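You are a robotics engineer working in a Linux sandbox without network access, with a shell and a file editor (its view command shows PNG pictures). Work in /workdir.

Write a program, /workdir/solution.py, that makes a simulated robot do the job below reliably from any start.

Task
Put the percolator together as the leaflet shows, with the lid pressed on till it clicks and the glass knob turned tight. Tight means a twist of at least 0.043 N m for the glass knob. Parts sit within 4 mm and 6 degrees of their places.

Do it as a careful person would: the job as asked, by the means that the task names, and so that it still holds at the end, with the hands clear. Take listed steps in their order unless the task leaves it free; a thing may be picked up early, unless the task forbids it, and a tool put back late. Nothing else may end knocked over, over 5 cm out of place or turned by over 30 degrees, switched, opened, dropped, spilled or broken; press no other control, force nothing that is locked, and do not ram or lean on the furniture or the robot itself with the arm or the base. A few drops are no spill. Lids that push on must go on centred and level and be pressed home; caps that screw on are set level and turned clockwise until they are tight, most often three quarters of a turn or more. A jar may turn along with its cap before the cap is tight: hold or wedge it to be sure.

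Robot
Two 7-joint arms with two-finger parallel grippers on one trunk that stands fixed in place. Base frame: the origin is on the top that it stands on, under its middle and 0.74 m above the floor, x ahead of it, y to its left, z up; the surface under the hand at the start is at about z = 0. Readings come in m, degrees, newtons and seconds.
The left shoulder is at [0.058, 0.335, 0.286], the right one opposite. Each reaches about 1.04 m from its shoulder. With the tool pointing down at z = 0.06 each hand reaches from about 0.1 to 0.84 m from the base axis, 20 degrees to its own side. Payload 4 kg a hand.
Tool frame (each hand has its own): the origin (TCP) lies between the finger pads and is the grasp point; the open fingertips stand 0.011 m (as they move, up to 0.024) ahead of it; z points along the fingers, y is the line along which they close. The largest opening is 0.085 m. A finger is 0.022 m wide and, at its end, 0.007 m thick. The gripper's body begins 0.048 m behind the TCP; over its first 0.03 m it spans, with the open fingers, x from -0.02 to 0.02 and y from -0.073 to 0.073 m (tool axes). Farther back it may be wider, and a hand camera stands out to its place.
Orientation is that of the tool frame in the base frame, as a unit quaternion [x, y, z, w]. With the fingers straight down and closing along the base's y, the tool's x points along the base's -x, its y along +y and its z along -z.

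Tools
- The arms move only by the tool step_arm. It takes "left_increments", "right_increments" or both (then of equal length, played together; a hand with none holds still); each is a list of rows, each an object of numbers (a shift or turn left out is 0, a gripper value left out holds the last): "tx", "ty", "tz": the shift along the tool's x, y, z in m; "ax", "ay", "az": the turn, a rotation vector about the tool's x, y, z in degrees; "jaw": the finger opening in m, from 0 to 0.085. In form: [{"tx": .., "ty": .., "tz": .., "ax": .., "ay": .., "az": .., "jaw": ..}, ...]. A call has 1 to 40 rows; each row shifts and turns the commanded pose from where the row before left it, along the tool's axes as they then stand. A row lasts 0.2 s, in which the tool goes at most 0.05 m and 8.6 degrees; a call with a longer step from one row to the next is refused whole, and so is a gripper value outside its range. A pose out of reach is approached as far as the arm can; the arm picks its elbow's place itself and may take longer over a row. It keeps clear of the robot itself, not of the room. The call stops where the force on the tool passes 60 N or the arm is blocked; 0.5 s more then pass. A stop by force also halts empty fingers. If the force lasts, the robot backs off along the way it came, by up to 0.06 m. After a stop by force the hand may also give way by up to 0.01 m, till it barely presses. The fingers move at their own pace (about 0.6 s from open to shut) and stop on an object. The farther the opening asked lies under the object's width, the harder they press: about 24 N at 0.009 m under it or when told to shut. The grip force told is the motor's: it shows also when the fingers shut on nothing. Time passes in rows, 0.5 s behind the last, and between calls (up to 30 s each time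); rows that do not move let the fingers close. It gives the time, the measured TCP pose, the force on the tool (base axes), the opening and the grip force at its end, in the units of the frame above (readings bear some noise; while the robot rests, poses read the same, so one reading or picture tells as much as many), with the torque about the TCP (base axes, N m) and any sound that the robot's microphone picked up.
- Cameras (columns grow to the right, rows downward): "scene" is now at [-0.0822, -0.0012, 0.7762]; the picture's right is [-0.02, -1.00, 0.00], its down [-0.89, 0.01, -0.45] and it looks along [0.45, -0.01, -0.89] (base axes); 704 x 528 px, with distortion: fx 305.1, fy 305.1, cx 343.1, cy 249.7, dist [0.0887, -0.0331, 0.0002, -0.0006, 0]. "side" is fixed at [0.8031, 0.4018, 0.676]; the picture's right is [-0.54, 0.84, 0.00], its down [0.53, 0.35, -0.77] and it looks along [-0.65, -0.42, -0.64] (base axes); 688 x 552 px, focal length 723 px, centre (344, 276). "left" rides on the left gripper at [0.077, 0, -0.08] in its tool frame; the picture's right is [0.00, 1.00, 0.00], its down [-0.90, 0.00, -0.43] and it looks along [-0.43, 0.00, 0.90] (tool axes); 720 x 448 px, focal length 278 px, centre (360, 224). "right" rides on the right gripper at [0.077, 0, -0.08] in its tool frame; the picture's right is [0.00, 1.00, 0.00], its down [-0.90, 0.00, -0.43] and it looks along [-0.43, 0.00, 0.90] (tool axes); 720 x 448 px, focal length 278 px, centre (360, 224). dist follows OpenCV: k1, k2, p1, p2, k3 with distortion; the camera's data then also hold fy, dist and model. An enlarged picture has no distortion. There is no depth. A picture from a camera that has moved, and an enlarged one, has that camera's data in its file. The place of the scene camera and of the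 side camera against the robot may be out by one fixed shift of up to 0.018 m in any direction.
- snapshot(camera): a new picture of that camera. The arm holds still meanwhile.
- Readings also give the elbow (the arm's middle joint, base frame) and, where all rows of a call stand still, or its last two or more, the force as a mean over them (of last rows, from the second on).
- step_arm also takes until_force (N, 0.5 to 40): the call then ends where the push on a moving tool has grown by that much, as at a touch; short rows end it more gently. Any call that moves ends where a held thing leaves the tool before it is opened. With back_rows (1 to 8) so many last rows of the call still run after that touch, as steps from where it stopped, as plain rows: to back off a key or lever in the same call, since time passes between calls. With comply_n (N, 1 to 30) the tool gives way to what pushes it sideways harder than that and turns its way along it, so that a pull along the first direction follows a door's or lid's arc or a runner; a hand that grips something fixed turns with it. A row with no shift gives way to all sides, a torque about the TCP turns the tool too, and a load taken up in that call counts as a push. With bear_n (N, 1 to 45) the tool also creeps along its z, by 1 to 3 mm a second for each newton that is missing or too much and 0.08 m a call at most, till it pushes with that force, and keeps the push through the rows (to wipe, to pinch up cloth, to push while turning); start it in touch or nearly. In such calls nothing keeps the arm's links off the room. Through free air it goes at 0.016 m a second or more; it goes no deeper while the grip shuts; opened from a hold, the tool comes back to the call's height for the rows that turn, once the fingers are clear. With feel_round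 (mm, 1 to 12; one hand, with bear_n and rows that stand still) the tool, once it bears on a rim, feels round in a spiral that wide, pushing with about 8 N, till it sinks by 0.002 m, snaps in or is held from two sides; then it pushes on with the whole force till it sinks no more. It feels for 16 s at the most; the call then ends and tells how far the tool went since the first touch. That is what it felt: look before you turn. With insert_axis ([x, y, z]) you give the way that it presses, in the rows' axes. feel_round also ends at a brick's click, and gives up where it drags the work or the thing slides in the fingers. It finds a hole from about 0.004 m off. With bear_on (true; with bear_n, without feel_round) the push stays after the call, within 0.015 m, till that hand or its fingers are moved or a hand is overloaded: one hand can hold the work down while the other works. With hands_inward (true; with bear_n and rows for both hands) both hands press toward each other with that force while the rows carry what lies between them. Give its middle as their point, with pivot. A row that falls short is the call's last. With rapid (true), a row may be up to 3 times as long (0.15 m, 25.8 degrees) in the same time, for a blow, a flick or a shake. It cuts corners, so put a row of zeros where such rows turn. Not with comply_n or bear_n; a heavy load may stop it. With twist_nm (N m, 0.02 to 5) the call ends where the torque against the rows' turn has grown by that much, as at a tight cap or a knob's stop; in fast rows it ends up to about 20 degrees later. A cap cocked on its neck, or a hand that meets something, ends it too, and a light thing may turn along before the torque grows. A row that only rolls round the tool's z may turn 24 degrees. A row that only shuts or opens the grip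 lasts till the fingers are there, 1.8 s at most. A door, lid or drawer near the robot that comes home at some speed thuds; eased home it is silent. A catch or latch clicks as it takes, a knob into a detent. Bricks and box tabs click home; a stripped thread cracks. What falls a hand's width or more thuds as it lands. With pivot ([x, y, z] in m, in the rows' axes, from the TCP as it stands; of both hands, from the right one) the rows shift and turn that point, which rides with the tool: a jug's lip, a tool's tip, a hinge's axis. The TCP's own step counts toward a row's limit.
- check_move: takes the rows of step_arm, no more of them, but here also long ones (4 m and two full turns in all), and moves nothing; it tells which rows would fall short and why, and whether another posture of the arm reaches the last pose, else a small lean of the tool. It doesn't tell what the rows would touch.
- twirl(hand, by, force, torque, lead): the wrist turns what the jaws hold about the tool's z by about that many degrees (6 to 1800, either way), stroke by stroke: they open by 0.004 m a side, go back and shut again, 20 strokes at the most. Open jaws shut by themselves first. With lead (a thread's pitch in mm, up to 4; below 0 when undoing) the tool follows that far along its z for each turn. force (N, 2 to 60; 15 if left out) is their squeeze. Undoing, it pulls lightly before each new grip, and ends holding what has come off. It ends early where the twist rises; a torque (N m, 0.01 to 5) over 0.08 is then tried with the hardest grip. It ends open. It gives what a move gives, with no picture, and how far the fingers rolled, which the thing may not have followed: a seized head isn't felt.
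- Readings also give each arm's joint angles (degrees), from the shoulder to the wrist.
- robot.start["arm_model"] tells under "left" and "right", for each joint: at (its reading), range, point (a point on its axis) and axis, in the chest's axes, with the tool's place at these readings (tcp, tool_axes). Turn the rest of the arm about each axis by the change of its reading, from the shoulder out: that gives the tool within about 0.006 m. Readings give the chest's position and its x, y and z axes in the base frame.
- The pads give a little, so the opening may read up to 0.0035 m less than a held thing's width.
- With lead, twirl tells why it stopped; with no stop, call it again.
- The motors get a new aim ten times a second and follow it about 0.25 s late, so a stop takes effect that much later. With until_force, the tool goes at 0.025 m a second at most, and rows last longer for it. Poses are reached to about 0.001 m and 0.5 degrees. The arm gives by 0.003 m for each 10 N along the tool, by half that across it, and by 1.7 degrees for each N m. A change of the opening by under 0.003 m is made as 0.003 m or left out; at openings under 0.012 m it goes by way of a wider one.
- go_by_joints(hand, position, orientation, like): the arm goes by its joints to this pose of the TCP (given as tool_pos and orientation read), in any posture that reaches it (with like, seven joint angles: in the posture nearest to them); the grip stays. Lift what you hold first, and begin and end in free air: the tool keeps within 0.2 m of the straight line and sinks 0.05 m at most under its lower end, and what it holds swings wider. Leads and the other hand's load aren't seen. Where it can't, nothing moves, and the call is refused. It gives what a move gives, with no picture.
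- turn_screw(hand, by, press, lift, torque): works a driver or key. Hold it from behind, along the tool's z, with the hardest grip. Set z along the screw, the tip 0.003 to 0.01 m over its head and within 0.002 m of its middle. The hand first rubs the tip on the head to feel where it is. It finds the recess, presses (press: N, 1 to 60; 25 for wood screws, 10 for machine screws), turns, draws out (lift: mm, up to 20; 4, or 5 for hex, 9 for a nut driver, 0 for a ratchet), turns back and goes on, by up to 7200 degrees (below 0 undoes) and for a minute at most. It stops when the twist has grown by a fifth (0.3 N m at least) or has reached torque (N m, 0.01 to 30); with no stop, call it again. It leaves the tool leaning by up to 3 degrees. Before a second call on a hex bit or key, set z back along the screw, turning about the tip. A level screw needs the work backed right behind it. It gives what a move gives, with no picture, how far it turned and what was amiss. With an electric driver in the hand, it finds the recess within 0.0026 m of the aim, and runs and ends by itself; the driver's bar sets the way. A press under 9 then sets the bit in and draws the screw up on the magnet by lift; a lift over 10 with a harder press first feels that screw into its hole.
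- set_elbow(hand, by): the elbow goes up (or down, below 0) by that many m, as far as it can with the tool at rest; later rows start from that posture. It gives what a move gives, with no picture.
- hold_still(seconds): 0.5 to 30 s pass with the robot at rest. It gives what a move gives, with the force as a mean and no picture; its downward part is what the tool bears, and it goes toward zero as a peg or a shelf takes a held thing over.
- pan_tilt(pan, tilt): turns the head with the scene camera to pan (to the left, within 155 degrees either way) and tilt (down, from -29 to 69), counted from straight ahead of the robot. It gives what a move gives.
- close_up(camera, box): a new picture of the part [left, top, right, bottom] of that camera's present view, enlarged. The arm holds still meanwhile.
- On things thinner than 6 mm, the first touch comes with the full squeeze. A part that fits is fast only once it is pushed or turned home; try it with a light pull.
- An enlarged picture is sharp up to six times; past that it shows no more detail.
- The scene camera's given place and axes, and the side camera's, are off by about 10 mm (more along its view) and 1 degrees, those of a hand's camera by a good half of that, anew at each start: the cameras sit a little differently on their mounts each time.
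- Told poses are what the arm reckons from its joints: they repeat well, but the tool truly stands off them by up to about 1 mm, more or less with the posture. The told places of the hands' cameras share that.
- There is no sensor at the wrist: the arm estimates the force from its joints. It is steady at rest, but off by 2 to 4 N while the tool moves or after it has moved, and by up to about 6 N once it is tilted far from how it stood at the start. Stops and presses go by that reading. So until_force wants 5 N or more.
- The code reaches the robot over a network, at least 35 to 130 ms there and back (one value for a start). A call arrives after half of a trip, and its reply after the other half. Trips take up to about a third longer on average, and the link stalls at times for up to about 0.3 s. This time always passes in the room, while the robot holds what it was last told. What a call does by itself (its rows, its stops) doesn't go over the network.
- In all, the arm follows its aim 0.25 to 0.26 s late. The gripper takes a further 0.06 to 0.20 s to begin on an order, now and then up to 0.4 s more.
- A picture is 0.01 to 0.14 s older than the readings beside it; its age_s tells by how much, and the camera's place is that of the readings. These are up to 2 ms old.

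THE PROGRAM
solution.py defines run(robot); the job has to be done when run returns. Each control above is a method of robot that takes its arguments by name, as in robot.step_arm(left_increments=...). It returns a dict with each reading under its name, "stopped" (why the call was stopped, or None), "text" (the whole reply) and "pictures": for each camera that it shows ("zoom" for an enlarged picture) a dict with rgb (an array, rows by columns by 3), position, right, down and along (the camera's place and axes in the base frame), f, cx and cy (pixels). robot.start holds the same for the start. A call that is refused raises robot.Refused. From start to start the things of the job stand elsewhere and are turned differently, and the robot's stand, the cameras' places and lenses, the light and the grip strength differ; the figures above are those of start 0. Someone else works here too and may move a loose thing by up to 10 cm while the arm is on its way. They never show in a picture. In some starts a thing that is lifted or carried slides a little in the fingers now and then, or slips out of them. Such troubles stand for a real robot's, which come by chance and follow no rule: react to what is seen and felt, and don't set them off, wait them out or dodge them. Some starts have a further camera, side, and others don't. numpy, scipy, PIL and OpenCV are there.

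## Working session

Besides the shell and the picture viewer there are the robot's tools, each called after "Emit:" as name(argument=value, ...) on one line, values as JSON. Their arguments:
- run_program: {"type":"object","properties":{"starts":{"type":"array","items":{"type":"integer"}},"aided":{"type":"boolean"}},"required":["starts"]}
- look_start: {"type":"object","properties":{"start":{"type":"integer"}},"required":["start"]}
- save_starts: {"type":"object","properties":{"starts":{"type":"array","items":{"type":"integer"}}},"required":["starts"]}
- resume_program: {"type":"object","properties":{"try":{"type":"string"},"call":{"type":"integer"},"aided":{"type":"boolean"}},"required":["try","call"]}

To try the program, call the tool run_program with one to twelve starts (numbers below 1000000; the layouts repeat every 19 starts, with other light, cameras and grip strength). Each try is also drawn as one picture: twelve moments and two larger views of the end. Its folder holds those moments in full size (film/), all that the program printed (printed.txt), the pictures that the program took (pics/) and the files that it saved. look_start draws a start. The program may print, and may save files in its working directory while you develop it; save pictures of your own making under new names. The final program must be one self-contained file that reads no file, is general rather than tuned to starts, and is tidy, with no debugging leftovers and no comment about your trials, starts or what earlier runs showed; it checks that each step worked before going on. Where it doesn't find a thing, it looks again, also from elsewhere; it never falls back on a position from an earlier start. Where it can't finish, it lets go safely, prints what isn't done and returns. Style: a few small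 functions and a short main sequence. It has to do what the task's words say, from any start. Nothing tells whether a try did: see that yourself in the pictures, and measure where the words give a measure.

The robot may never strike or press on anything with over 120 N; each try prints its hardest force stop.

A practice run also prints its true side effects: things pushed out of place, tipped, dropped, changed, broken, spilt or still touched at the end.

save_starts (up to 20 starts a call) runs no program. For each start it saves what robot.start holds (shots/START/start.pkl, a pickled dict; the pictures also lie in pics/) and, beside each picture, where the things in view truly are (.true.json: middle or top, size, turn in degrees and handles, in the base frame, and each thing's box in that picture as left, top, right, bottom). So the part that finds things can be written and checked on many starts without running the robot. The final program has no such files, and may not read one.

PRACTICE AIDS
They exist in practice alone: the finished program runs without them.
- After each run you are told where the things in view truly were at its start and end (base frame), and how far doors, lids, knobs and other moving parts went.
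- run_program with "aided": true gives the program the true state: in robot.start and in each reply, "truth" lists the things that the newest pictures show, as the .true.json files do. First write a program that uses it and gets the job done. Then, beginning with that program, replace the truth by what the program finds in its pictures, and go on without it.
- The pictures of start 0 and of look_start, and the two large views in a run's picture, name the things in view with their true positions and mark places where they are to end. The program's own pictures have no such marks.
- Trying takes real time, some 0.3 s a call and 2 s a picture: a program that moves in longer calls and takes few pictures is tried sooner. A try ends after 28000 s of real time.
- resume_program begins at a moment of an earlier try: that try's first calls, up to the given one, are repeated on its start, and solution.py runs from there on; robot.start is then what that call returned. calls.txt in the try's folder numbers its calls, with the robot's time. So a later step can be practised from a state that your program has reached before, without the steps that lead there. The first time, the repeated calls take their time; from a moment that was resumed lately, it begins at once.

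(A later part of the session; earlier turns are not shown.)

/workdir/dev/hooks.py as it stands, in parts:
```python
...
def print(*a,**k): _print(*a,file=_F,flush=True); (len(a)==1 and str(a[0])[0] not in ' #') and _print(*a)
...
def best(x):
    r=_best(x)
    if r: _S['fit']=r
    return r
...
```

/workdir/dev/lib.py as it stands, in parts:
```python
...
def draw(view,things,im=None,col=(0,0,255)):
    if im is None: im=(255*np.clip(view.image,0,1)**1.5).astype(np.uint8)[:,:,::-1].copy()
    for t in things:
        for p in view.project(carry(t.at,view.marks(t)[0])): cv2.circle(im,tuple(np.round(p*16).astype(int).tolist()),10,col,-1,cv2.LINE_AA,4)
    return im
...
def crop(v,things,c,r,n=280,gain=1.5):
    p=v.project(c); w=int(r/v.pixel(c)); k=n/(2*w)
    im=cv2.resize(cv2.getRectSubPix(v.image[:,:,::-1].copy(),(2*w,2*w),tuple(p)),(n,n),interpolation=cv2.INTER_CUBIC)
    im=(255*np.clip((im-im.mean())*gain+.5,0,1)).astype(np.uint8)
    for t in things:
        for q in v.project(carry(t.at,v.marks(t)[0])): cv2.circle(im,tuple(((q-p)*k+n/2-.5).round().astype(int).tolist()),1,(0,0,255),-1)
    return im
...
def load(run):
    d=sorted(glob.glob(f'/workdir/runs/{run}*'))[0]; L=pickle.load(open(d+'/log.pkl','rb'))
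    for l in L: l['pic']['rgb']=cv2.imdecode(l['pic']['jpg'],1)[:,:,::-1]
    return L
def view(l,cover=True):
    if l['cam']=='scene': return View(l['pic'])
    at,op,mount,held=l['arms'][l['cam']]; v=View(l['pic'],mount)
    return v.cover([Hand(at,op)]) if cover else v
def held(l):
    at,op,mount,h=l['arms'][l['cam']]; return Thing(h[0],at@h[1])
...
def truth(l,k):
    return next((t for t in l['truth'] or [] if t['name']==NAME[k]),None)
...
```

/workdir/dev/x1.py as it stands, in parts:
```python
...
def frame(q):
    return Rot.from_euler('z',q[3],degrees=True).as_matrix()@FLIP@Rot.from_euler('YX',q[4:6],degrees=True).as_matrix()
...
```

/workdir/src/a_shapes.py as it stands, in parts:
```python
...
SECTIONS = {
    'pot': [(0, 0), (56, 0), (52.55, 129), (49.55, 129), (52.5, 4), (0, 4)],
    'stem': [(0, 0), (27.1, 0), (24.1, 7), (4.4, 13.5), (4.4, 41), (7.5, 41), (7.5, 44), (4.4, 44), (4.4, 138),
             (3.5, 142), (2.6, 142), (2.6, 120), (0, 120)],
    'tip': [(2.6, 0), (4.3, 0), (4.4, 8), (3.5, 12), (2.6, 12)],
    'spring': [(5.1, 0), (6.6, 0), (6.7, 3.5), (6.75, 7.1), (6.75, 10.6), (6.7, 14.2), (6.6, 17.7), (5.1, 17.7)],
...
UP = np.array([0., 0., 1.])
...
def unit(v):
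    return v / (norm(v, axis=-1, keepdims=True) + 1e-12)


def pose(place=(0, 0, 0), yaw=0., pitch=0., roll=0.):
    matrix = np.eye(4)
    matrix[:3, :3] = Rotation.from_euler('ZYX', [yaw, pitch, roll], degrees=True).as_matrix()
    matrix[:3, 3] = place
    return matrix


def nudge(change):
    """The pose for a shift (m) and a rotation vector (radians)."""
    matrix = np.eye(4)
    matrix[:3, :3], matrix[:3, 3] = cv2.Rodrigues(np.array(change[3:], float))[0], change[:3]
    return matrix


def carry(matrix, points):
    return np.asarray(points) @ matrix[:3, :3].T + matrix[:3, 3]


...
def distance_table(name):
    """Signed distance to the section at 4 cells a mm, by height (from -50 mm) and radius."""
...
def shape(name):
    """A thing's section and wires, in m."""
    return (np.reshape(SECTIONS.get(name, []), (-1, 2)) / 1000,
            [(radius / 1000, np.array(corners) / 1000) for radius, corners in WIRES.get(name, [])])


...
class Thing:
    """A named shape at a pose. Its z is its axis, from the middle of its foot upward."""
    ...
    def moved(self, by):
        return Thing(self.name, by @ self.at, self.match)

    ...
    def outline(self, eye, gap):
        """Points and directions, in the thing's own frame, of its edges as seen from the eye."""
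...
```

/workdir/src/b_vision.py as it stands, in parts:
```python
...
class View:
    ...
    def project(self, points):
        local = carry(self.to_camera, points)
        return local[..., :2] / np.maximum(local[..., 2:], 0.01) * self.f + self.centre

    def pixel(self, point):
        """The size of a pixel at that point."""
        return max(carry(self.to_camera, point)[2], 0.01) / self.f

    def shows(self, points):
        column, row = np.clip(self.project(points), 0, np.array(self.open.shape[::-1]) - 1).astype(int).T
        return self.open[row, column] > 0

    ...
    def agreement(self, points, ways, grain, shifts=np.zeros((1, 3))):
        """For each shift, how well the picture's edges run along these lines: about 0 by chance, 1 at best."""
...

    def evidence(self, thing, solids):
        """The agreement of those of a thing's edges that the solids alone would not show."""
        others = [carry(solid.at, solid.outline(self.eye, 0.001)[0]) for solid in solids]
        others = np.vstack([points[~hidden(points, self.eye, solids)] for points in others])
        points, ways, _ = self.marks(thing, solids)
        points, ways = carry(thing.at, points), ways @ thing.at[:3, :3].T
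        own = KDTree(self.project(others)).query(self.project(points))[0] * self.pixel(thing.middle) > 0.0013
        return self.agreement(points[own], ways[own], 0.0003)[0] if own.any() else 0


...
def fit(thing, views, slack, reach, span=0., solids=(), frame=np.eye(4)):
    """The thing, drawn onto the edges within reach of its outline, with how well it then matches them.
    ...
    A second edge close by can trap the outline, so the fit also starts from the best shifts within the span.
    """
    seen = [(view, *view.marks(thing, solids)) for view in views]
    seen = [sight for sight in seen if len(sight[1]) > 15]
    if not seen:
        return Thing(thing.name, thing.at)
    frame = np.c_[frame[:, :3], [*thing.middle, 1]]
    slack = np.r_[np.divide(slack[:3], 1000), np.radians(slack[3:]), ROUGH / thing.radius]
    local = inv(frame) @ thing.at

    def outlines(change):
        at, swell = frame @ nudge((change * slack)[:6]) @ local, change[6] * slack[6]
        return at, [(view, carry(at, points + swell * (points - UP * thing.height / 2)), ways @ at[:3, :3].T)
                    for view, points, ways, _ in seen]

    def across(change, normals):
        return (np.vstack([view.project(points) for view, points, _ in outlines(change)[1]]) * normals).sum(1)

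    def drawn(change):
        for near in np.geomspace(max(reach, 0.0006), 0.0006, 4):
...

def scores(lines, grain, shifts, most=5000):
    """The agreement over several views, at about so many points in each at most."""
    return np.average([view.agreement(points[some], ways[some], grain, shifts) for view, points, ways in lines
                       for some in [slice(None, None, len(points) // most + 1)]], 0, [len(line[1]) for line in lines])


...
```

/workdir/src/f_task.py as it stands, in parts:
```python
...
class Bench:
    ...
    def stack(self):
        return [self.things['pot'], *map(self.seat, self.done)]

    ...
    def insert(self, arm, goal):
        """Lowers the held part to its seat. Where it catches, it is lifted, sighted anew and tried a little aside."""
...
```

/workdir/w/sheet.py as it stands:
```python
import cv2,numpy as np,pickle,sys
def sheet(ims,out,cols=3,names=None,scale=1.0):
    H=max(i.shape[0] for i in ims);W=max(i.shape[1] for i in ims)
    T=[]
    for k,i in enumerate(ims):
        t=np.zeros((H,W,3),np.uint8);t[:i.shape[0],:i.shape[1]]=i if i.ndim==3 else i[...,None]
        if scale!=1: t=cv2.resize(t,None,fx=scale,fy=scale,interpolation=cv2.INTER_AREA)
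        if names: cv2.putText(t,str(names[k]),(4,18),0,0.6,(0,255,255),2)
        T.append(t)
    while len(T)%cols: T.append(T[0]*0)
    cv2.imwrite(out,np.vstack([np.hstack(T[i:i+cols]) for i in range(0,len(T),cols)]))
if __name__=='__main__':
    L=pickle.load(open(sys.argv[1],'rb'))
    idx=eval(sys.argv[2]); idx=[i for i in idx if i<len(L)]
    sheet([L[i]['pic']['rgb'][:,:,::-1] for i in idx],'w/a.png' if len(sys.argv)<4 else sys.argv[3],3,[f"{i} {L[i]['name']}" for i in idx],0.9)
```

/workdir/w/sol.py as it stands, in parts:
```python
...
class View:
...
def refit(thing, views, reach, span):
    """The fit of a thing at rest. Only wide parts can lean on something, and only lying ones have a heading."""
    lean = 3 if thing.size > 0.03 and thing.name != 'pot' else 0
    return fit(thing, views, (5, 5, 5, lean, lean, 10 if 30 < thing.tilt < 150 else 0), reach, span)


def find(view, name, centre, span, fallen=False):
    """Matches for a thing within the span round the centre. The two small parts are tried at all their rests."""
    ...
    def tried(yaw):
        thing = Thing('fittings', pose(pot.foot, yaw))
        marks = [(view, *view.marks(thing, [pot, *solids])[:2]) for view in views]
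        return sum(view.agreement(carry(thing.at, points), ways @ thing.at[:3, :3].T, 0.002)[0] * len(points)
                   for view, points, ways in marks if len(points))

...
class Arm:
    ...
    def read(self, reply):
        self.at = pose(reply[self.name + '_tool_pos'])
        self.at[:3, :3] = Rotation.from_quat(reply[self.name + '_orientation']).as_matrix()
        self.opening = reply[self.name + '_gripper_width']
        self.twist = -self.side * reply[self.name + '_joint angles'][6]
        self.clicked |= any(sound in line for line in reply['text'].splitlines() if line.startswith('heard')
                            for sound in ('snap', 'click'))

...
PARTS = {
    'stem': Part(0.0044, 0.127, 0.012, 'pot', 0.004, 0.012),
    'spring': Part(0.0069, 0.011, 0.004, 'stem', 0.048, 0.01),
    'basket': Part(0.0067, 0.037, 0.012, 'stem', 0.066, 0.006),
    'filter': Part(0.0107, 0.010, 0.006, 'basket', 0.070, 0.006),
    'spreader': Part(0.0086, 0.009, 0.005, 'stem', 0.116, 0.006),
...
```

```bash
cd /workdir; cut -c1-170 runs/018_start1/dev.txt | grep -v 'NOTE.*force' | grep -v choose | tail -n +5 | awk '!/^      /'; echo; cut -c1-170 runs/018_start3/dev.txt | grep -E 'in_place|NOTE|grip\[|lower|calib|follow' | grep -v 'NOTE.*force' | head -60
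```

```text
 calibrate[13] left [-4.7, -3.8, 2.9] [-0.42, -1.11, -0.07] res 0.39 pot m0.00 [303.4, -15.5, 0.0] t0.0 err[-0.4, 0.9, -0.5] tt0
 calibrate[19] right [-0.5, -8.9, 0.1] [0.16, -0.39, -0.22] res 0.28 pot m0.00 [303.5, -16.1, 0.0] t0.0 err[-0.3, 0.3, -0.5] tt0
 survey[27] 
 prepare[27] drift [13.7, 9.9, -16.4]
## put_in ('stem',) call 51 t 80 pic 28
 inspect[29] stem m0.75 [350.4, 236.2, 8.7] t0.3 err[-1.2, 1.2, 0.7] tt0
 grip[30] stem m0.75 [350.7, 236.1, 9.5] t0.3 err[-0.9, 1.1, 1.5] tt0 w 0.0088 off [-0.5, 0.7, 0.2]
 check_grip[32] shift [-0.1, -0.8, -0.3] turn 0.1 stem m0.71 [277.8, 26.7, 154.4] t0.5 err[0.3, 1.0, 1.4] tt1
 sight[32] [303.1, -15.0, 129.0] rel pot [-0.0, 0.0] m0.97 err[-0.8, 1.4, -0.5] tt0
 lower[32] off [1.0, -0.5, 3.8] foot 5.8 F [-0.4, -0.2, -1.6]
 in_place[35] ok rel [0.6, 0.7, 1.0] ev [0.68, 0.68] stem m0.67 [303.8, -14.6, 5.0] t0.1 err[-0.1, 1.3, 1.0] tt0
## put_in ('spring',) call 77 t 135 pic 36
 inspect[37] spring m0.60 [344.0, 160.4, 9.2] t0.0 err[-1.0, 1.4, 1.0] tt0
 grip[38] spring m0.65 [343.9, 160.3, 8.5] t0.0 err[-1.1, 1.3, 0.4] tt0 w 0.0141 off [-0.2, -0.2, 0.3]
 check_grip[40] shift [-1.3, 0.4, -0.6] turn 1.0 spring m0.49 [277.2, 28.6, 171.8] t0.8 err[-0.8, 1.7, -0.4] tt0
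 sight[41] [303.6, -14.9, 146.0] rel pot [0.4, 0.1] m0.62 err[-0.6, 1.4, -0.5] tt0
 lower[41] off [0.2, -0.3, 0.4] foot 72.4 F [1.1, -2.4, -2.1]
 in_place[44] ok rel [1.5, -0.5, 0.4] ev [0.66, 0.65] spring m0.61 [304.6, -16.0, 48.4] t0.8 err[-0.4, 0.9, 0.2] tt0
## put_in ('basket',) call 104 t 173 pic 45
 inspect[46] basket m0.84 [240.0, 207.8, 7.5] t0.0 err[0.0, -0.2, -0.5] tt0
 grip[47] basket m0.81 [240.1, 208.0, 8.3] t0.1 err[0.1, 0.0, 0.3] tt0 w 0.0136 off [0.1, -0.9, -0.3]
 check_grip[49] shift [0.4, -0.1, -0.1] turn 0.2 basket m0.88 [302.3, -76.0, 171.1] t0.3 err[0.4, 0.0, 0.1] tt0
 sight[50] [304.7, -17.3, 146.0] rel pot [1.3, -1.1] m0.61 err[-0.5, 0.2, -0.5] tt0
 lower[50] off [0.3, -0.4, 2.3] foot 66.3 F [-0.5, -0.7, 5.7]
 in_place[53] ok rel [1.7, -1.5, 1.1] ev [0.89, 0.84] basket m0.84 [305.4, -17.8, 67.1] t0.0 err[0.4, 0.2, 1.1] tt0
## put_in ('filter',) call 133 t 220 pic 54
 inspect[55] filter m0.86 [205.1, 314.2, 7.2] t0.6 err[-0.9, 0.1, -0.8] tt0
 grip[56] filter m0.82 [204.9, 314.0, 6.7] t0.5 err[-1.0, 0.0, -1.3] tt0 w 0.0211 off [-0.1, -1.0, -0.4]
   [144] NOTE ['stopped in row 4 (right hand): the held thing left the tool; the commanded pose is now the']
the filter left the fingers
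## put_in ('filter',) call 146 t 238 pic 57
 in_place[59] NO rel [3.1, 3.1, -3.7] ev [0.15, 0.13] filter m0.16 [306.4, -13.2, 66.3] t0.5 err[101.5, -329.2, 58.3] tt0
 survey[66] 
 inspect[68] filter m0.87 [204.7, 315.4, 7.6] t0.7 err[-0.2, -0.7, -0.4] tt0
 grip[69] filter m0.83 [204.2, 315.3, 5.7] t0.7 err[-0.7, -0.8, -2.3] tt0 w 0.0216 off [-0.6, -0.5, 0.3]
 check_grip[71] shift [1.1, 0.7, -3.1] turn 0.5 filter m0.83 [303.4, -70.1, 173.6] t0.7 err[0.4, -0.2, 0.6] tt1
 sight[71] [305.4, -17.7, 146.0] rel pot [1.9, -1.7] m0.71 err[-0.3, 0.4, -0.5] tt0
 lower[71] off [0.9, -0.5, -0.8] foot 73.2 F [-1.1, -0.1, 1.5]
 in_place[74] ok rel [1.4, -1.8, 1.3] ev [0.71, 0.73] filter m0.73 [307.6, -21.0, 71.3] t0.1 err[-0.4, -0.0, 1.3] tt0
## put_in ('spreader',) call 188 t 314 pic 75
 inspect[76] spreader m0.80 [202.1, -214.0, 8.3] t0.0 err[0.1, 1.0, 0.3] tt0
 grip[77] spreader m0.81 [202.2, -214.1, 8.7] t0.1 err[0.2, 0.9, 0.7] tt0 w 0.0176 off [0.5, 0.1, 0.1]
 check_grip[79] shift [-0.2, -0.3, -0.4] turn 0.2 spreader m0.82 [276.3, 33.8, 170.6] t0.1 err[0.3, 0.8, 0.6] tt0
 sight[80] [307.3, -19.4, 146.0] rel pot [1.4, -1.1] m0.73 err[0.0, 1.1, -0.5] tt0
 lower[80] off [0.1, -0.9, 3.1] foot 117.1 F [0.1, -0.6, 1.2]
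 in_place[83] ok rel [1.6, -1.9, 1.2] ev [0.88, 0.89] spreader m0.90 [307.4, -20.0, 117.2] t0.1 err[-0.6, 1.0, 1.2] tt0
## put_in ('lid',) call 217 t 356 pic 84
 inspect[85] lid m0.81 [391.6, -345.9, 6.2] t5.5 err[-1.0, 0.0, 0.2] tt8
 grip[86] lid m0.94 [391.3, -346.1, 6.4] t8.3 err[-0.7, -0.1, 0.3] tt8 w 0.0304 off [-0.2, 0.6, 0.5]
   [231] NOTE ['heard: thud', 'stopped in row 7 (right hand): the held thing left the tool; the commanded pose is now the']
the lid left the fingers
## put_in ('lid',) call 231 t 377 pic 87
 in_place[89] NO rel [-0.3, -0.9, -2.1] ev [0.17, 0.0] lid m0.48 [305.8, -19.7, 118.9] t1.0 err[-35.2, 214.1, 110.9] tt0
 survey[96] 
 inspect[98] lid m0.93 [340.9, -234.6, 8.1] t0.2 err[-0.0, -0.6, 0.1] tt0
 grip[99] lid m0.93 [340.8, -234.5, 7.6] t0.3 err[-0.2, -0.5, -0.4] tt0 w 0.0296 off [0.7, 0.1, -0.1]
 check_grip[101] shift [0.2, 0.0, -1.4] turn 0.1 lid m0.81 [271.2, -81.0, 178.2] t0.5 err[0.2, -0.1, 1.2] tt0
 sight[101] [305.9, -19.0, 146.0] rel pot [-0.0, -0.0] m0.96 err[0.1, 0.4, -0.5] tt0
 lower[101] off [0.5, -0.7, 4.5] foot 123.5 F [-0.6, 0.2, 1.3]
   [265] NOTE ['heard: snap']
 follow_pot[102] moved None yaw 116.8 m0.03 true [96.0, 133.0, -169.0] z 0.2298 Mz -0.17
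 in_place[104] ok rel [1.0, -0.4, 2.4] ev [0.81, 0.84] lid m0.83 [306.9, -19.5, 123.4] t0.4 err[-0.1, -0.4, 1.4] tt0
## press_lid () call 272 t 445 pic 105
 in_place[107] ok rel [0.8, 0.2, 2.5] ev [0.83, 0.83] lid m0.86 [306.8, -19.1, 123.5] t0.3 err[-0.1, -0.0, 1.5] tt0
 grip[107] lid m0.00 [306.9, -19.0, 121.0] t0.0 err[-0.1, -0.0, -1.0] tt0 w 0.0304 off [0.1, 1.3, -0.2]
## put_in ('knob',) call 287 t 469 pic 108
no hand can take the knob as it lies
## put_in ('knob',) call 287 t 469 pic 108
no hand can take the knob as it lies
## put_in ('knob',) call 287 t 469 pic 108
no hand can take the knob as it lies
## put_in ('knob',) call 287 t 469 pic 108
no hand can take the knob as it lies
## put_in ('knob',) call 287 t 469 pic 108
no hand can take the knob as it lies
Not done: put in the knob, turn the knob tight
calls 289 t 482.5

 calibrate[13] left [-1.2, 2.9, -4.5] [-0.47, 0.53, 0.26] res 1.32 pot m0.00 [198.0, 21.7, 0.0] t0.0 err[0.5, -0.6, -0.5] tt0
 calibrate[19] right [0.7, -1.6, 2.1] [-0.44, 0.39, -0.53] res 0.34 pot m0.00 [197.4, 21.9, 0.0] t0.0 err[-0.1, -0.4, -0.5] tt0
 grip[30] stem m0.78 [339.7, 261.1, 10.2] t0.4 err[0.1, -0.7, 2.2] tt0 w 0.0088 off [0.3, 0.2, 0.3]
 check_grip[32] shift [0.1, -0.9, 0.0] turn 0.3 stem m0.66 [199.1, 70.3, 154.4] t0.0 err[0.2, -0.7, 2.4] tt0
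 lower[32] off [-0.5, -1.5, 4.4] foot 6.4 F [0.0, -0.4, 1.5]
 in_place[35] ok rel [-1.7, -1.1, 2.0] ev [0.64, 0.65] stem m0.64 [196.0, 20.6, 6.0] t0.3 err[-0.6, -0.3, 2.0] tt0
 grip[38] spring m0.59 [243.9, 255.3, 7.6] t0.0 err[-1.1, -0.7, -0.5] tt0 w 0.014 off [-0.0, -0.5, -0.3]
 check_grip[40] shift [-0.1, 0.2, -0.4] turn 1.7 spring m0.47 [147.7, 21.4, 171.3] t1.7 err[-2.0, 0.4, -0.8] tt0
 lower[41] off [-0.3, 0.1, 0.1] foot 72.1 F [-1.3, 1.6, -0.5]
 in_place[44] ok rel [-1.0, -1.0, 0.3] ev [0.61, 0.52] spring m0.59 [196.4, 21.0, 48.3] t0.1 err[-0.6, -0.0, 0.1] tt0
 grip[47] basket m0.83 [203.9, 184.5, 8.0] t0.1 err[-1.1, -0.6, 0.0] tt0 w 0.0137 off [-0.1, 0.3, 0.2]
 check_grip[49] shift [-0.2, -0.5, -1.0] turn 0.2 basket m0.83 [135.5, 21.7, 172.2] t0.6 err[-1.2, -0.2, 0.2] tt0
 lower[50] off [0.8, -0.7, 2.7] foot 66.7 F [0.2, 1.3, 3.3]
 in_place[53] ok rel [-0.1, -1.3, 1.8] ev [0.89, 0.86] basket m0.84 [197.1, 20.8, 67.8] t0.1 err[-0.9, -0.2, 1.8] tt0
 grip[56] filter m0.81 [253.5, 326.0, 7.5] t0.8 err[-0.5, -0.9, -0.5] tt0 w 0.0216 off [1.1, -0.3, 0.2]
 check_grip[58] shift [0.5, 0.5, -2.2] turn 0.3 filter m0.83 [151.2, 48.6, 173.2] t0.3 err[0.1, -0.4, 1.2] tt1
 lower[58] off [0.3, -0.4, -0.3] foot 91.7 F [-1.9, 0.6, 3.4]
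 in_place[61] ok rel [-0.3, -2.0, 1.6] ev [0.85, 0.75] filter m0.79 [197.6, 20.0, 71.6] t0.1 err[-0.4, -1.0, 1.6] tt0
 grip[64] spreader m0.82 [270.9, -112.0, 0.7] t0.2 err[-1.0, -0.0, 0.7] tt0 w 0.0172 off [0.9, -0.5, 0.2]
 check_grip[66] shift [0.0, 1.2, -0.5] turn 0.3 spreader m0.84 [199.6, -39.2, 171.9] t0.3 err[-0.4, -0.3, 0.9] tt0
 lower[67] off [0.3, -0.2, 2.9] foot 116.9 F [-0.8, -0.2, 1.0]
 in_place[70] ok rel [-0.5, -1.7, 1.0] ev [0.87, 0.84] spreader m0.86 [196.8, 20.3, 117.0] t0.1 err[-0.2, 0.3, 1.0] tt0
 grip[73] lid m0.92 [356.8, -375.3, 8.8] t0.1 err[-0.2, 0.7, 0.8] tt0 w 0.03 off [-0.5, -0.1, -1.2]
 check_grip[75] shift [-0.0, 0.4, 0.9] turn 0.3 lid m0.85 [162.4, -41.0, 170.7] t0.2 err[-0.5, 0.0, 0.7] tt0
 lower[75] off [0.2, 0.2, 3.4] foot 122.4 F [1.0, 1.6, -0.3]
 follow_pot[76] moved None yaw -2.2 m0.45 true [-1.0, -132.0, -147.0] z 0.2296 Mz 0.09
 in_place[78] ok rel [0.2, 0.3, 3.2] ev [0.84, 0.81] lid m0.85 [197.6, 22.5, 124.2] t0.2 err[-0.3, 0.5, 2.2] tt0
 in_place[81] ok rel [0.8, 0.6, 2.8] ev [0.78, 0.8] lid m0.85 [197.6, 22.3, 123.8] t0.2 err[-0.4, 0.4, 1.8] tt0
 grip[81] lid m0.00 [197.6, 22.4, 121.0] t0.0 err[-0.4, 0.4, -1.0] tt0 w 0.03 off [-0.0, 0.1, 0.2]
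   [233] NOTE ['heard: snap']
 grip[84] knob m0.50 [196.9, -365.9, 8.1] t0.0 err[-0.1, 0.1, -0.3] tt0 w 0.0331 off [-0.1, 0.6, -0.6]
 check_grip[86] shift [-1.0, -1.0, -0.5] turn 0.3 knob m0.48 [170.5, -22.1, 175.2] t0.3 err[-1.4, -0.2, 0.8] tt0
 lower[86] off [-0.5, 0.7, 4.4] foot 145.4 F [-0.6, 0.6, 1.1]
 in_place[89] ok rel [0.6, 0.1, 2.5] ev [0.66, 0.66] knob m0.62 [197.5, 23.4, 145.5] t0.2 err[-0.5, 0.5, 1.1] tt0
 follow_pot[90] moved 0.0005296667163964337 yaw -1.7 m0.57 true [-1.0, -131.0, -73.0] z 0.2304 Mz 0.22
 in_place[92] ok rel [0.6, 0.4, 2.5] ev [0.67, 0.67] knob m0.63 [197.4, 23.2, 145.5] t0.2 err[-0.6, 0.2, 1.1] tt0
 grip[92] knob m0.00 [197.4, 23.2, 143.0] t0.0 err[-0.6, 0.2, -1.4] tt0 w 0.0335 off [0.0, 0.0, -0.0]
 follow_pot[93] moved 0.0011171940135188613 yaw -0.4 m0.35 true [-1.0, -131.0, -73.0] z 0.1778 Mz 0.16
 follow_pot[94] moved 0.00032060106043793634 yaw -0.4 m0.57 true [-1.0, -131.0, -91.0] z 0.1775 Mz 0.11
 follow_pot[95] moved 2.7905587144578875e-05 yaw -0.3 m0.66 true [-1.0, -131.0, -109.0] z 0.1774 Mz 0.21
 follow_pot[96] moved 0.000267448529267676 yaw -0.3 m0.65 true [-1.0, -131.0, -127.0] z 0.1772 Mz 0.16
 follow_pot[97] moved 0.00029980119962271954 yaw -0.4 m0.60 true [-1.0, -131.0, -145.0] z 0.1771 Mz 0.09
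 follow_pot[98] moved 0.0006781156924715109 yaw -0.5 m0.57 true [-1.0, -131.0, -163.0] z 0.1769 Mz 0.14
 follow_pot[99] moved 0.00022665627248818855 yaw -0.5 m0.59 true [-1.0, -131.0, 179.0] z 0.1767 Mz 0.17
 follow_pot[100] moved 0.00019059910935321388 yaw -3.1 m0.26 true [-1.0, -131.0, 161.0] z 0.1766 Mz 0.17
 grip[100] knob m0.00 [197.4, 23.2, 143.0] t0.0 err[-0.6, -0.8, -0.4] tt0 w 0.0335 off [0.5, 0.2, 0.6]
 follow_pot[101] moved 0.000769168585946536 yaw -122.5 m0.09 true [-1.0, -131.0, 144.0] z 0.1784 Mz 0.22
```

```bash
cd /workdir; export OMP_NUM_THREADS=1 OPENBLAS_NUM_THREADS=1; python3 - <<'E'
import sys; sys.path.insert(0,'dev')
from lib import *
L=load('018_start2'); ims=[]
c=np.array([.420,.243,.017])
ims.append(crop(view(L[37]),[Thing('spring',pose((.4155,.2432,-.0018)))],c,.016,400,1.2))
ims.append(crop(view(L[38]),[Thing('spring',pose((.416,.2431,-.0003)))],c,.016,400,1.2))
ims.append(crop(view(L[38]),[Thing('spring',pose((.419,.2431,.008)))],c,.016,400,1.2))
t=np.array(truth(L[40],'spring')['centre'])
ims.append(crop(view(L[40]),[held(L[41]) if 0 else Thing('spring',pose((.2303,.1276,.1749)))],t,.016,400,1.2))
ims.append(crop(view(L[40]),[Thing('spring',pose(t-UP*.009))],t,.016,400,1.2))
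ims.append(crop(view(L[40]),[],t,.016,400,1.2))
cv2.imwrite('w/a.png',np.vstack([np.hstack(ims[:3]),np.hstack(ims[3:])])); print(truth(L[40],'spring'))
E
```

```text
{'name': 'basket spring', 'centre': [0.235, 0.125, 0.189], 'size': [0.015, 0.014, 0.018], 'yaw': 79.0, 'tilt': 0, 'foot_top_z': [0.18, 0.198]}
```

View /workdir/w/a.png

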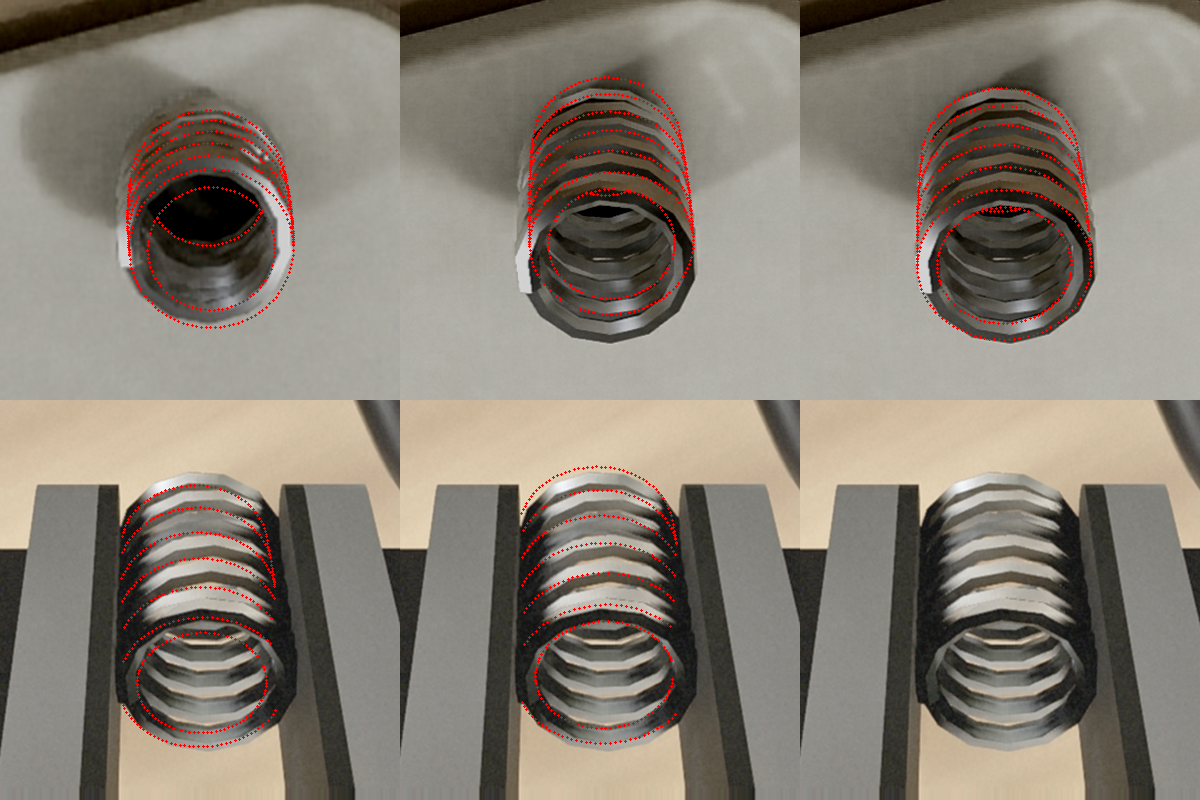

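```bash
cd /workdir; export OMP_NUM_THREADS=1 OPENBLAS_NUM_THREADS=1; cat > dev/sets.py <<'E'
from lib import *
def cases(runs,name):
    """(kind, label, views, true middle, tool pose, tilt)"""
    out=[]
    for run in runs:
        L=load(run)
        for i,l in enumerate(L):
            if l['cam']=='scene' or not l['truth']: continue
            t=truth(l,name)
            if not t: continue
            at,op,mount,h=l['arms'][l['cam']]; c=np.array(t['centre'])
            if h and h[0]==name and l['name']=='check_grip' and L[i-1]['name']!='check_grip': out.append(('held',f'{run}:{i}',[view(l)],c,at,t['tilt']))
            if not h and l['name']=='choose' and L[i-1]['name']=='inspect' and name not in l['done'] and len(l['done'])==list(PARTS).index(name):
                t0=truth(L[i-1],name)
                if t0 and norm(np.array(t0['centre'])-c)<.002:
                    out.append(('hover',f'{run}:{i-1}',[view(L[i-1])],c,at,t['tilt'])); out.append(('pick',f'{run}:{i}',[view(L[i-1]),view(l)],c,at,t['tilt']))
    return out
E
cat > dev/t_halo.py <<'E'
import sys; sys.path.insert(0,'dev')
from sets import *
C=[c for c in cases(['017','018_start1','018_start2','018_start3','018_start4'],'spring') if c[5]<4]
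C=[c for k,c in enumerate(C) if c[0]!='held' or not c[1].startswith('018_start2') or k%4==0]
SECTIONS['spring']=[(5.1,0),(6.7,0),(6.7,17.8),(5.1,17.8)]; shape.cache_clear(); distance_table.cache_clear()
def rim(v,t):
    points,ways=t.outline(v.eye,t.size/22); P=carry(t.at,points); W=ways@t.at[:3,:3].T; q=v.project(P).astype(np.float32)
    hull=cv2.convexHull(q); d=np.array([cv2.pointPolygonTest(hull,tuple(p.tolist()),True) for p in q])*v.pixel(t.middle)
    out=unit(np.cross(W,v.eye-P)); out*=np.sign(((P-t.middle)*out).sum(1))[:,None]
    ok=v.shows(P); return P,W,out,(d<1e-4)&ok,ok
def smap(v,t,shifts,grain,ds,w,inner):
    P,W,out,r,ok=rim(v,t); s=v.agreement(P[r][::2],W[r][::2],grain,shifts)
    s=s-w*np.mean([v.agreement((P+d*out)[r][::3],W[r][::3],grain,shifts) for d in ds],0)
    return s+inner*v.agreement(P[ok&~r][::3],W[ok&~r][::3],grain,shifts)
rng=np.random.default_rng(0)
for grain,ds,w,inner in ((1.5e-4,(6e-4,1.2e-3),0,1),(1.5e-4,(6e-4,1.2e-3),1,0),(1.5e-4,(6e-4,1.2e-3),1,.5),(1e-4,(4e-4,.8e-3,1.4e-3),1,.5)):
    print(grain,ds,w,inner)
    for kind in ('hover','pick','held'):
        o=[]
        for k,lab,vs,c,at,tilt in C:
            if k!=kind: continue
            t=Thing('spring',pose(c-UP*.0089)); ray=unit(c-vs[-1].eye); a=unit(np.cross(ray,UP)); b=np.cross(ray,a)
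            g=np.stack(np.meshgrid(np.arange(-2.4,2.5,.2),np.arange(-3.6,3.7,.2),np.arange(-12,12.1,1.)),-1).reshape(-1,3)
            sh=g@np.array([a,b,ray])/1e3; s=np.mean([smap(v,t,sh,grain,ds,w,inner) for v in vs],0)
            o.append(f"{lab[-6:]} {g[s.argmax()].round(1).tolist()} {s.max():.2f}")
        print('  ',kind,' | '.join(o))
E
python3 dev/t_halo.py
```

```text
0.00015 (0.0006, 0.0012) 0 1
   hover 017:41 [-0.2, -0.8, 3.0] 1.47 | rt1:37 [1.6, -0.6, -4.0] 1.44 | rt2:37 [-0.2, -0.6, -3.0] 1.37 | rt2:61 [-0.4, -0.4, 2.0] 1.34 | rt2:85 [-0.4, -0.6, -2.0] 1.43 | rt3:37 [0.8, -0.8, 4.0] 1.41 | rt4:37 [0.6, -0.4, -5.0] 1.50
   pick 017:42 [0.0, -0.2, 1.0] 1.33 | rt1:38 [1.6, -0.4, 1.0] 1.40 | rt2:38 [-0.2, -0.6, 0.0] 1.40 | rt2:62 [0.0, 0.0, 2.0] 1.17 | rt2:86 [-0.2, -0.4, 1.0] 1.25 | rt3:38 [0.6, -0.8, 1.0] 1.29 | rt4:38 [0.6, -0.4, 0.0] 1.42
   held 017:44 [0.0, -0.6, 2.0] 1.34 | rt1:40 [0.2, -0.4, 11.0] 1.24 | rt2:40 [-0.2, 0.0, 3.0] 1.31 | rt2:52 [0.4, -0.4, 2.0] 1.17 | rt2:88 [-0.4, -0.4, 2.0] 1.33 | t2:100 [0.8, -0.6, 10.0] 1.27 | rt3:40 [0.4, -0.6, 10.0] 1.07 | rt4:40 [-0.2, 0.2, 9.0] 1.16
0.00015 (0.0006, 0.0012) 1 0
   hover 017:41 [-0.2, -0.2, -9.0] 0.59 | rt1:37 [1.6, -0.2, -10.0] 0.67 | rt2:37 [-0.2, -0.4, -6.0] 0.63 | rt2:61 [-0.2, -0.2, -7.0] 0.62 | rt2:85 [-0.4, -0.6, -3.0] 0.67 | rt3:37 [1.0, -0.8, -2.0] 0.47 | rt4:37 [0.6, -0.4, -6.0] 0.58
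   pick 017:42 [0.0, -0.4, 1.0] 0.60 | rt1:38 [1.6, -1.0, -1.0] 0.63 | rt2:38 [-0.2, -0.8, -1.0] 0.62 | rt2:62 [0.2, -0.6, 2.0] 0.43 | rt2:86 [-0.2, -0.8, 0.0] 0.51 | rt3:38 [0.6, -0.8, 1.0] 0.50 | rt4:38 [0.6, -0.6, -1.0] 0.56
   held 017:44 [0.2, -0.6, 0.0] 0.80 | rt1:40 [0.4, -1.4, 1.0] 0.60 | rt2:40 [-0.2, -0.4, 1.0] 0.86 | rt2:52 [0.6, -0.4, 2.0] 0.73 | rt2:88 [-0.4, -0.6, 1.0] 0.81 | t2:100 [0.4, -0.4, 3.0] 0.82 | rt3:40 [0.2, -1.4, 1.0] 0.70 | rt4:40 [-0.4, -0.8, 0.0] 0.71
0.00015 (0.0006, 0.0012) 1 0.5
   hover 017:41 [-0.2, -0.8, 0.0] 0.96 | rt1:37 [1.6, -0.6, -6.0] 0.96 | rt2:37 [-0.2, -0.6, -4.0] 0.95 | rt2:61 [-0.2, -0.4, -5.0] 0.92 | rt2:85 [-0.4, -0.6, -2.0] 1.01 | rt3:37 [0.8, -0.8, 3.0] 0.80 | rt4:37 [0.6, -0.4, -5.0] 0.95
   pick 017:42 [0.0, -0.4, 1.0] 0.86 | rt1:38 [1.6, -0.8, 0.0] 0.92 | rt2:38 [-0.2, -0.6, 0.0] 0.93 | rt2:62 [0.0, 0.0, 2.0] 0.70 | rt2:86 [-0.2, -0.8, 0.0] 0.77 | rt3:38 [0.6, -0.8, 1.0] 0.80 | rt4:38 [0.6, -0.6, -1.0] 0.87
   held 017:44 [0.2, -0.6, 0.0] 1.07 | rt1:40 [0.4, -1.4, 2.0] 0.85 | rt2:40 [-0.2, -0.2, 1.0] 1.04 | rt2:52 [0.6, -0.4, 2.0] 0.92 | rt2:88 [-0.4, -0.4, 1.0] 1.01 | t2:100 [0.4, -0.4, 3.0] 0.94 | rt3:40 [0.4, -1.4, 2.0] 0.88 | rt4:40 [-0.4, -0.6, 0.0] 0.89
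0.0001 (0.0004, 0.0008, 0.0014) 1 0.5
   hover 017:41 [-0.2, -0.8, 0.0] 0.92 | rt1:37 [1.6, -0.6, -7.0] 0.93 | rt2:37 [-0.2, -0.6, -4.0] 0.92 | rt2:61 [-0.2, -0.4, -5.0] 0.88 | rt2:85 [-0.4, -0.6, -5.0] 0.97 | rt3:37 [0.8, -0.8, 0.0] 0.77 | rt4:37 [0.6, -0.4, -6.0] 0.91
   pick 017:42 [0.0, -0.2, 1.0] 0.78 | rt1:38 [1.6, -0.8, -1.0] 0.83 | rt2:38 [-0.2, -0.6, -1.0] 0.86 | rt2:62 [0.0, 0.0, 2.0] 0.62 | rt2:86 [-0.2, -0.4, 1.0] 0.71 | rt3:38 [0.6, -0.8, 1.0] 0.75 | rt4:38 [0.6, -1.6, -5.0] 0.81
   held 017:44 [0.0, -0.6, 1.0] 0.99 | rt1:40 [0.4, -1.4, 1.0] 0.77 | rt2:40 [-0.2, -0.4, 1.0] 0.87 | rt2:52 [0.6, -0.4, 2.0] 0.74 | rt2:88 [-0.4, -0.6, 1.0] 0.89 | t2:100 [0.4, -0.6, 3.0] 0.84 | rt3:40 [0.4, -1.4, 2.0] 0.83 | rt4:40 [-0.4, -0.8, 0.0] 0.79
```

```bash
cd /workdir; export OMP_NUM_THREADS=1 OPENBLAS_NUM_THREADS=1; python3 - <<'E'
p='src/b_vision.py'; s=open(p).read()
s=s.replace("""    def evidence(self""","""    def enclosure(self, thing, shifts):
        \"\"\"For each shift, the agreement along the silhouette and, less so, of the rings inside it, less that just outside.\"\"\"
        points, ways = thing.outline(self.eye, thing.size / 10)
        points, ways = carry(thing.at, points), ways @ thing.at[:3, :3].T
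        pixels = np.float32(self.project(points))
        hull = cv2.convexHull(pixels)
        rim = np.array([cv2.pointPolygonTest(hull, pixel, True) for pixel in pixels.tolist()]) < 1e-4 / self.pixel(thing.middle)
        out = unit(np.cross(ways, self.eye - points))
        out *= np.sign(((points - thing.middle) * out).sum(1, keepdims=True))
        return sum(weight * self.agreement((points + gap * out)[some], ways[some], 0.00015, shifts)
                   for weight, gap, chosen in ((0.7, 0, rim), (0.35, 0, ~rim), (-0.35, 0.0006, rim), (-0.35, 0.0012, rim))
                   for some in [chosen & self.shows(points)] if some.any()) + np.zeros(len(shifts))

    def evidence(self""")
s=s.replace("""    local = inv(frame) @ thing.at
""","""    local = inv(frame) @ thing.at
    if thing.name == 'spring' and views[-1].pixel(thing.middle) < 0.00025 and not solids:
        return fit_coil(thing, views, slack, max(span, 0.003), frame)
""")
s=s.replace("""def scores(lines""","""def fit_coil(thing, views, slack, span, frame):
    \"\"\"Seen from close by, the spring is full of edges that would draw an outline astray. So all poses near it are tried.\"\"\"
    ray, steps = unit(thing.middle - views[-1].eye), np.arange(-span, span, 0.00025)
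    across = unit(np.cross(ray, thing.axis))
    shifts = np.stack(np.meshgrid(steps, steps, np.arange(-0.008, 0.0085, 0.001)), -1).reshape(-1, 3)
    shifts = shifts @ [across, np.cross(ray, across), ray]
    strange = ((shifts @ frame[:3, :3] / slack[:3]) ** 2).sum(1)
    shifts, strange, fits = shifts[strange < 12], strange[strange < 12], []
    for turn in np.arange(-15, 16, 5) if slack[3:6].any() else [0]:
        turned = thing.moved(frame @ nudge(np.r_[0, 0, 0, np.radians(turn) * np.eye(3)[slack[3:6].argmax()]]) @ inv(frame))
        met = np.mean([view.enclosure(turned, shifts) for view in views], 0) - 0.015 * strange - 0.004 * abs(turn)
        fits.append(Thing(thing.name, pose(shifts[met.argmax()]) @ turned.at, met.max()))
    return max(fits, key=lambda other: other.match)


def scores(lines""")
open(p,'w').write(s)
E
cat > dev/t_fit.py <<'E'
import sys; sys.path.insert(0,'dev')
from sets import *
name=sys.argv[1]; runs=sys.argv[2:]
C=[c for c in cases(runs,name)]
C=[c for k,c in enumerate(C) if c[0]!='held' or not c[1].startswith('018_start2') or k%3==0]
rng=np.random.default_rng(0); H=Thing(name).height
for kind in ('hover','pick','held'):
    for k,lab,vs,c,at,tilt in C:
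        if k!=kind: continue
        E=[];M=[];T=[]; t0=time.time()
        for n in range(4):
            if k=='held':
                d=at[:3,:3]@(rng.normal(size=3)*[1,.3,2]*1e-3); t=fit(Thing(name,pose(c+d-UP*H/2)),vs,(1.6,.5,3,.5,2,0),.0015,.009,frame=at); E.append(at[:3,:3].T@(t.middle-c)*1e3)
            elif k=='hover':
                t=best(find(vs[0],name,c+rng.normal(size=3)*.003,.015)); E.append((t.middle-c)*1e3)
            else:
                ray=unit(c-vs[0].eye); t=refit(Thing(name,pose(c-UP*H/2+ray*rng.normal()*.003+rng.normal(size=3)*.0005)),vs,.0015,.004); E.append((t.middle-c)*1e3)
            M.append(t.match); T.append(t.tilt)
        print(k,lab,tilt,np.mean(E,0).round(1),np.std(E,0).round(1),np.round(M,2),np.round(T),f'{(time.time()-t0)/4:.1f}s')
E
python3 dev/t_fit.py spring 017 018_start1 018_start2 018_start3 018_start4
```

```text
hover 017:41 0 [ 0.1 -0.2  2.8] [0.3 0.1 0.8] [0.58 0.58 0.56 0.58] [0. 0. 0. 0.] 1.1s
hover 018_start1:37 0 [-0.3  1.6  3.3] [0.1 0.1 0.2] [0.58 0.59 0.56 0.57] [0. 0. 0. 0.] 2.3s
hover 018_start2:37 0 [ 0.1 -0.2  2.9] [0.3 0.1 0.9] [0.59 0.57 0.56 0.55] [0. 0. 0. 0.] 1.2s
hover 018_start2:61 0 [ 0.3 -0.5  3.3] [0.1 0.  0.4] [0.56 0.56 0.55 0.55] [0. 0. 0. 0.] 1.2s
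hover 018_start2:85 0 [-0.  -0.5  2.9] [0.1 0.1 0.6] [0.63 0.62 0.61 0.61] [0. 0. 0. 0.] 1.2s
hover 018_start3:37 0 [-1.   0.1  2.3] [0.1 0.1 0.2] [0.43 0.42 0.43 0.44] [0. 0. 0. 0.] 1.1s
hover 018_start4:37 0 [-0.2  0.8  3.2] [0.2 0.1 0.5] [0.54 0.55 0.56 0.56] [0. 0. 0. 0.] 1.2s
pick 017:42 0 [-0.8  0.1 -0.5] [0.1 0.  0.1] [0.57 0.57 0.56 0.58] [0. 0. 0. 0.] 0.2s
pick 018_start1:38 0 [-0.8  1.4  1.6] [0.1 0.1 0.2] [0.58 0.62 0.58 0.62] [0. 0. 0. 0.] 0.2s
pick 018_start2:38 0 [-0.2 -0.3  1.4] [0.1 0.  0.3] [0.59 0.57 0.61 0.59] [0. 0. 0. 0.] 0.2s
pick 018_start2:62 0 [-0.9  0.3 -1.2] [0.1 0.1 0.5] [0.48 0.48 0.47 0.48] [0. 0. 0. 0.] 0.2s
pick 018_start2:86 0 [-0.6  0.   0.8] [0.1 0.1 0.2] [0.54 0.55 0.54 0.53] [0. 0. 0. 0.] 0.2s
pick 018_start3:38 0 [-1.  -0.5  0.2] [0.  0.1 0.3] [0.46 0.47 0.48 0.47] [0. 0. 0. 0.] 0.2s
pick 018_start4:38 0 [-0.3  0.6  2.1] [0.4 0.3 1.7] [0.57 0.57 0.55 0.55] [0. 0. 0. 0.] 0.2s
held 017:44 0 [-0.  -0.1 -0.9] [0.4 0.1 0.4] [0.67 0.71 0.62 0.7 ] [0. 0. 0. 5.] 0.2s
held 017:47 6 [-0.8 -0.1 -0.5] [0.3 0.1 0.2] [0.64 0.57 0.68 0.45] [0. 0. 0. 5.] 0.2s
held 018_start1:40 0 [-0.9 -0.3 -1.1] [0.5 0.1 0.6] [0.66 0.49 0.51 0.6 ] [0. 0. 5. 0.] 0.2s
held 018_start2:40 0 [-0.4  0.3 -0. ] [0.7 0.1 0.8] [0.68 0.59 0.53 0.74] [0. 0. 5. 0.] 0.2s
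held 018_start2:49 2 [-0.5 -0.1 -0.6] [1.  0.  1.1] [0.59 0.68 0.59 0.58] [5. 5. 0. 0.] 0.2s
held 018_start2:58 2 [-1.2 -0.3  1.3] [1.2 0.  1.3] [0.5  0.49 0.52 0.49] [5. 0. 5. 5.] 0.2s
held 018_start2:64 0 [-0.8 -0.1 -0.4] [0.8 0.1 0.9] [0.53 0.7  0.66 0.62] [5. 0. 0. 0.] 0.2s
held 018_start2:73 14 [ 0.4  0.1 -1.7] [0.1 0.  0.1] [0.59 0.38 0.56 0.59] [15. 15. 15. 15.] 0.2s
held 018_start2:82 14 [ 0.4 -0.  -0.7] [1.3 0.1 1.5] [0.59 0.62 0.52 0.58] [15. 15. 10. 15.] 0.2s
held 018_start2:88 0 [-0.2  0.3 -0.6] [0.3 0.1 0.3] [0.68 0.64 0.57 0.7 ] [0. 0. 0. 0.] 0.2s
held 018_start2:97 3 [ 0.3 -0.1 -0.2] [0.7 0.1 0.6] [0.73 0.68 0.65 0.66] [5. 5. 0. 5.] 0.2s
held 018_start3:40 0 [-1.5 -0.4 -0.4] [0.2 0.  0.2] [0.63 0.57 0.62 0.5 ] [0. 0. 0. 0.] 0.2s
held 018_start4:40 0 [-1.   0.4 -0. ] [0.4 0.1 0.4] [0.55 0.57 0.54 0.48] [5. 0. 5. 5.] 0.3s
```

```bash
cd /workdir; export OMP_NUM_THREADS=1 OPENBLAS_NUM_THREADS=1; python3 - <<'E'
import sys; sys.path.insert(0,'dev')
from lib import *
L=load('018_start3'); ims=[]
P=np.array([.1975,.023,0])
for i in (93,95,97,99,100,101):
    v=view(L[i]); im=draw(v,[Thing('fittings',pose(P,-1))]); im[v.open==0]//=2; ims.append(cv2.resize(im,None,fx=.6,fy=.6,interpolation=cv2.INTER_AREA))
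cv2.imwrite('w/a.png',np.vstack([np.hstack(ims[:3]),np.hstack(ims[3:])]))
E
```

```text
(no output)
```

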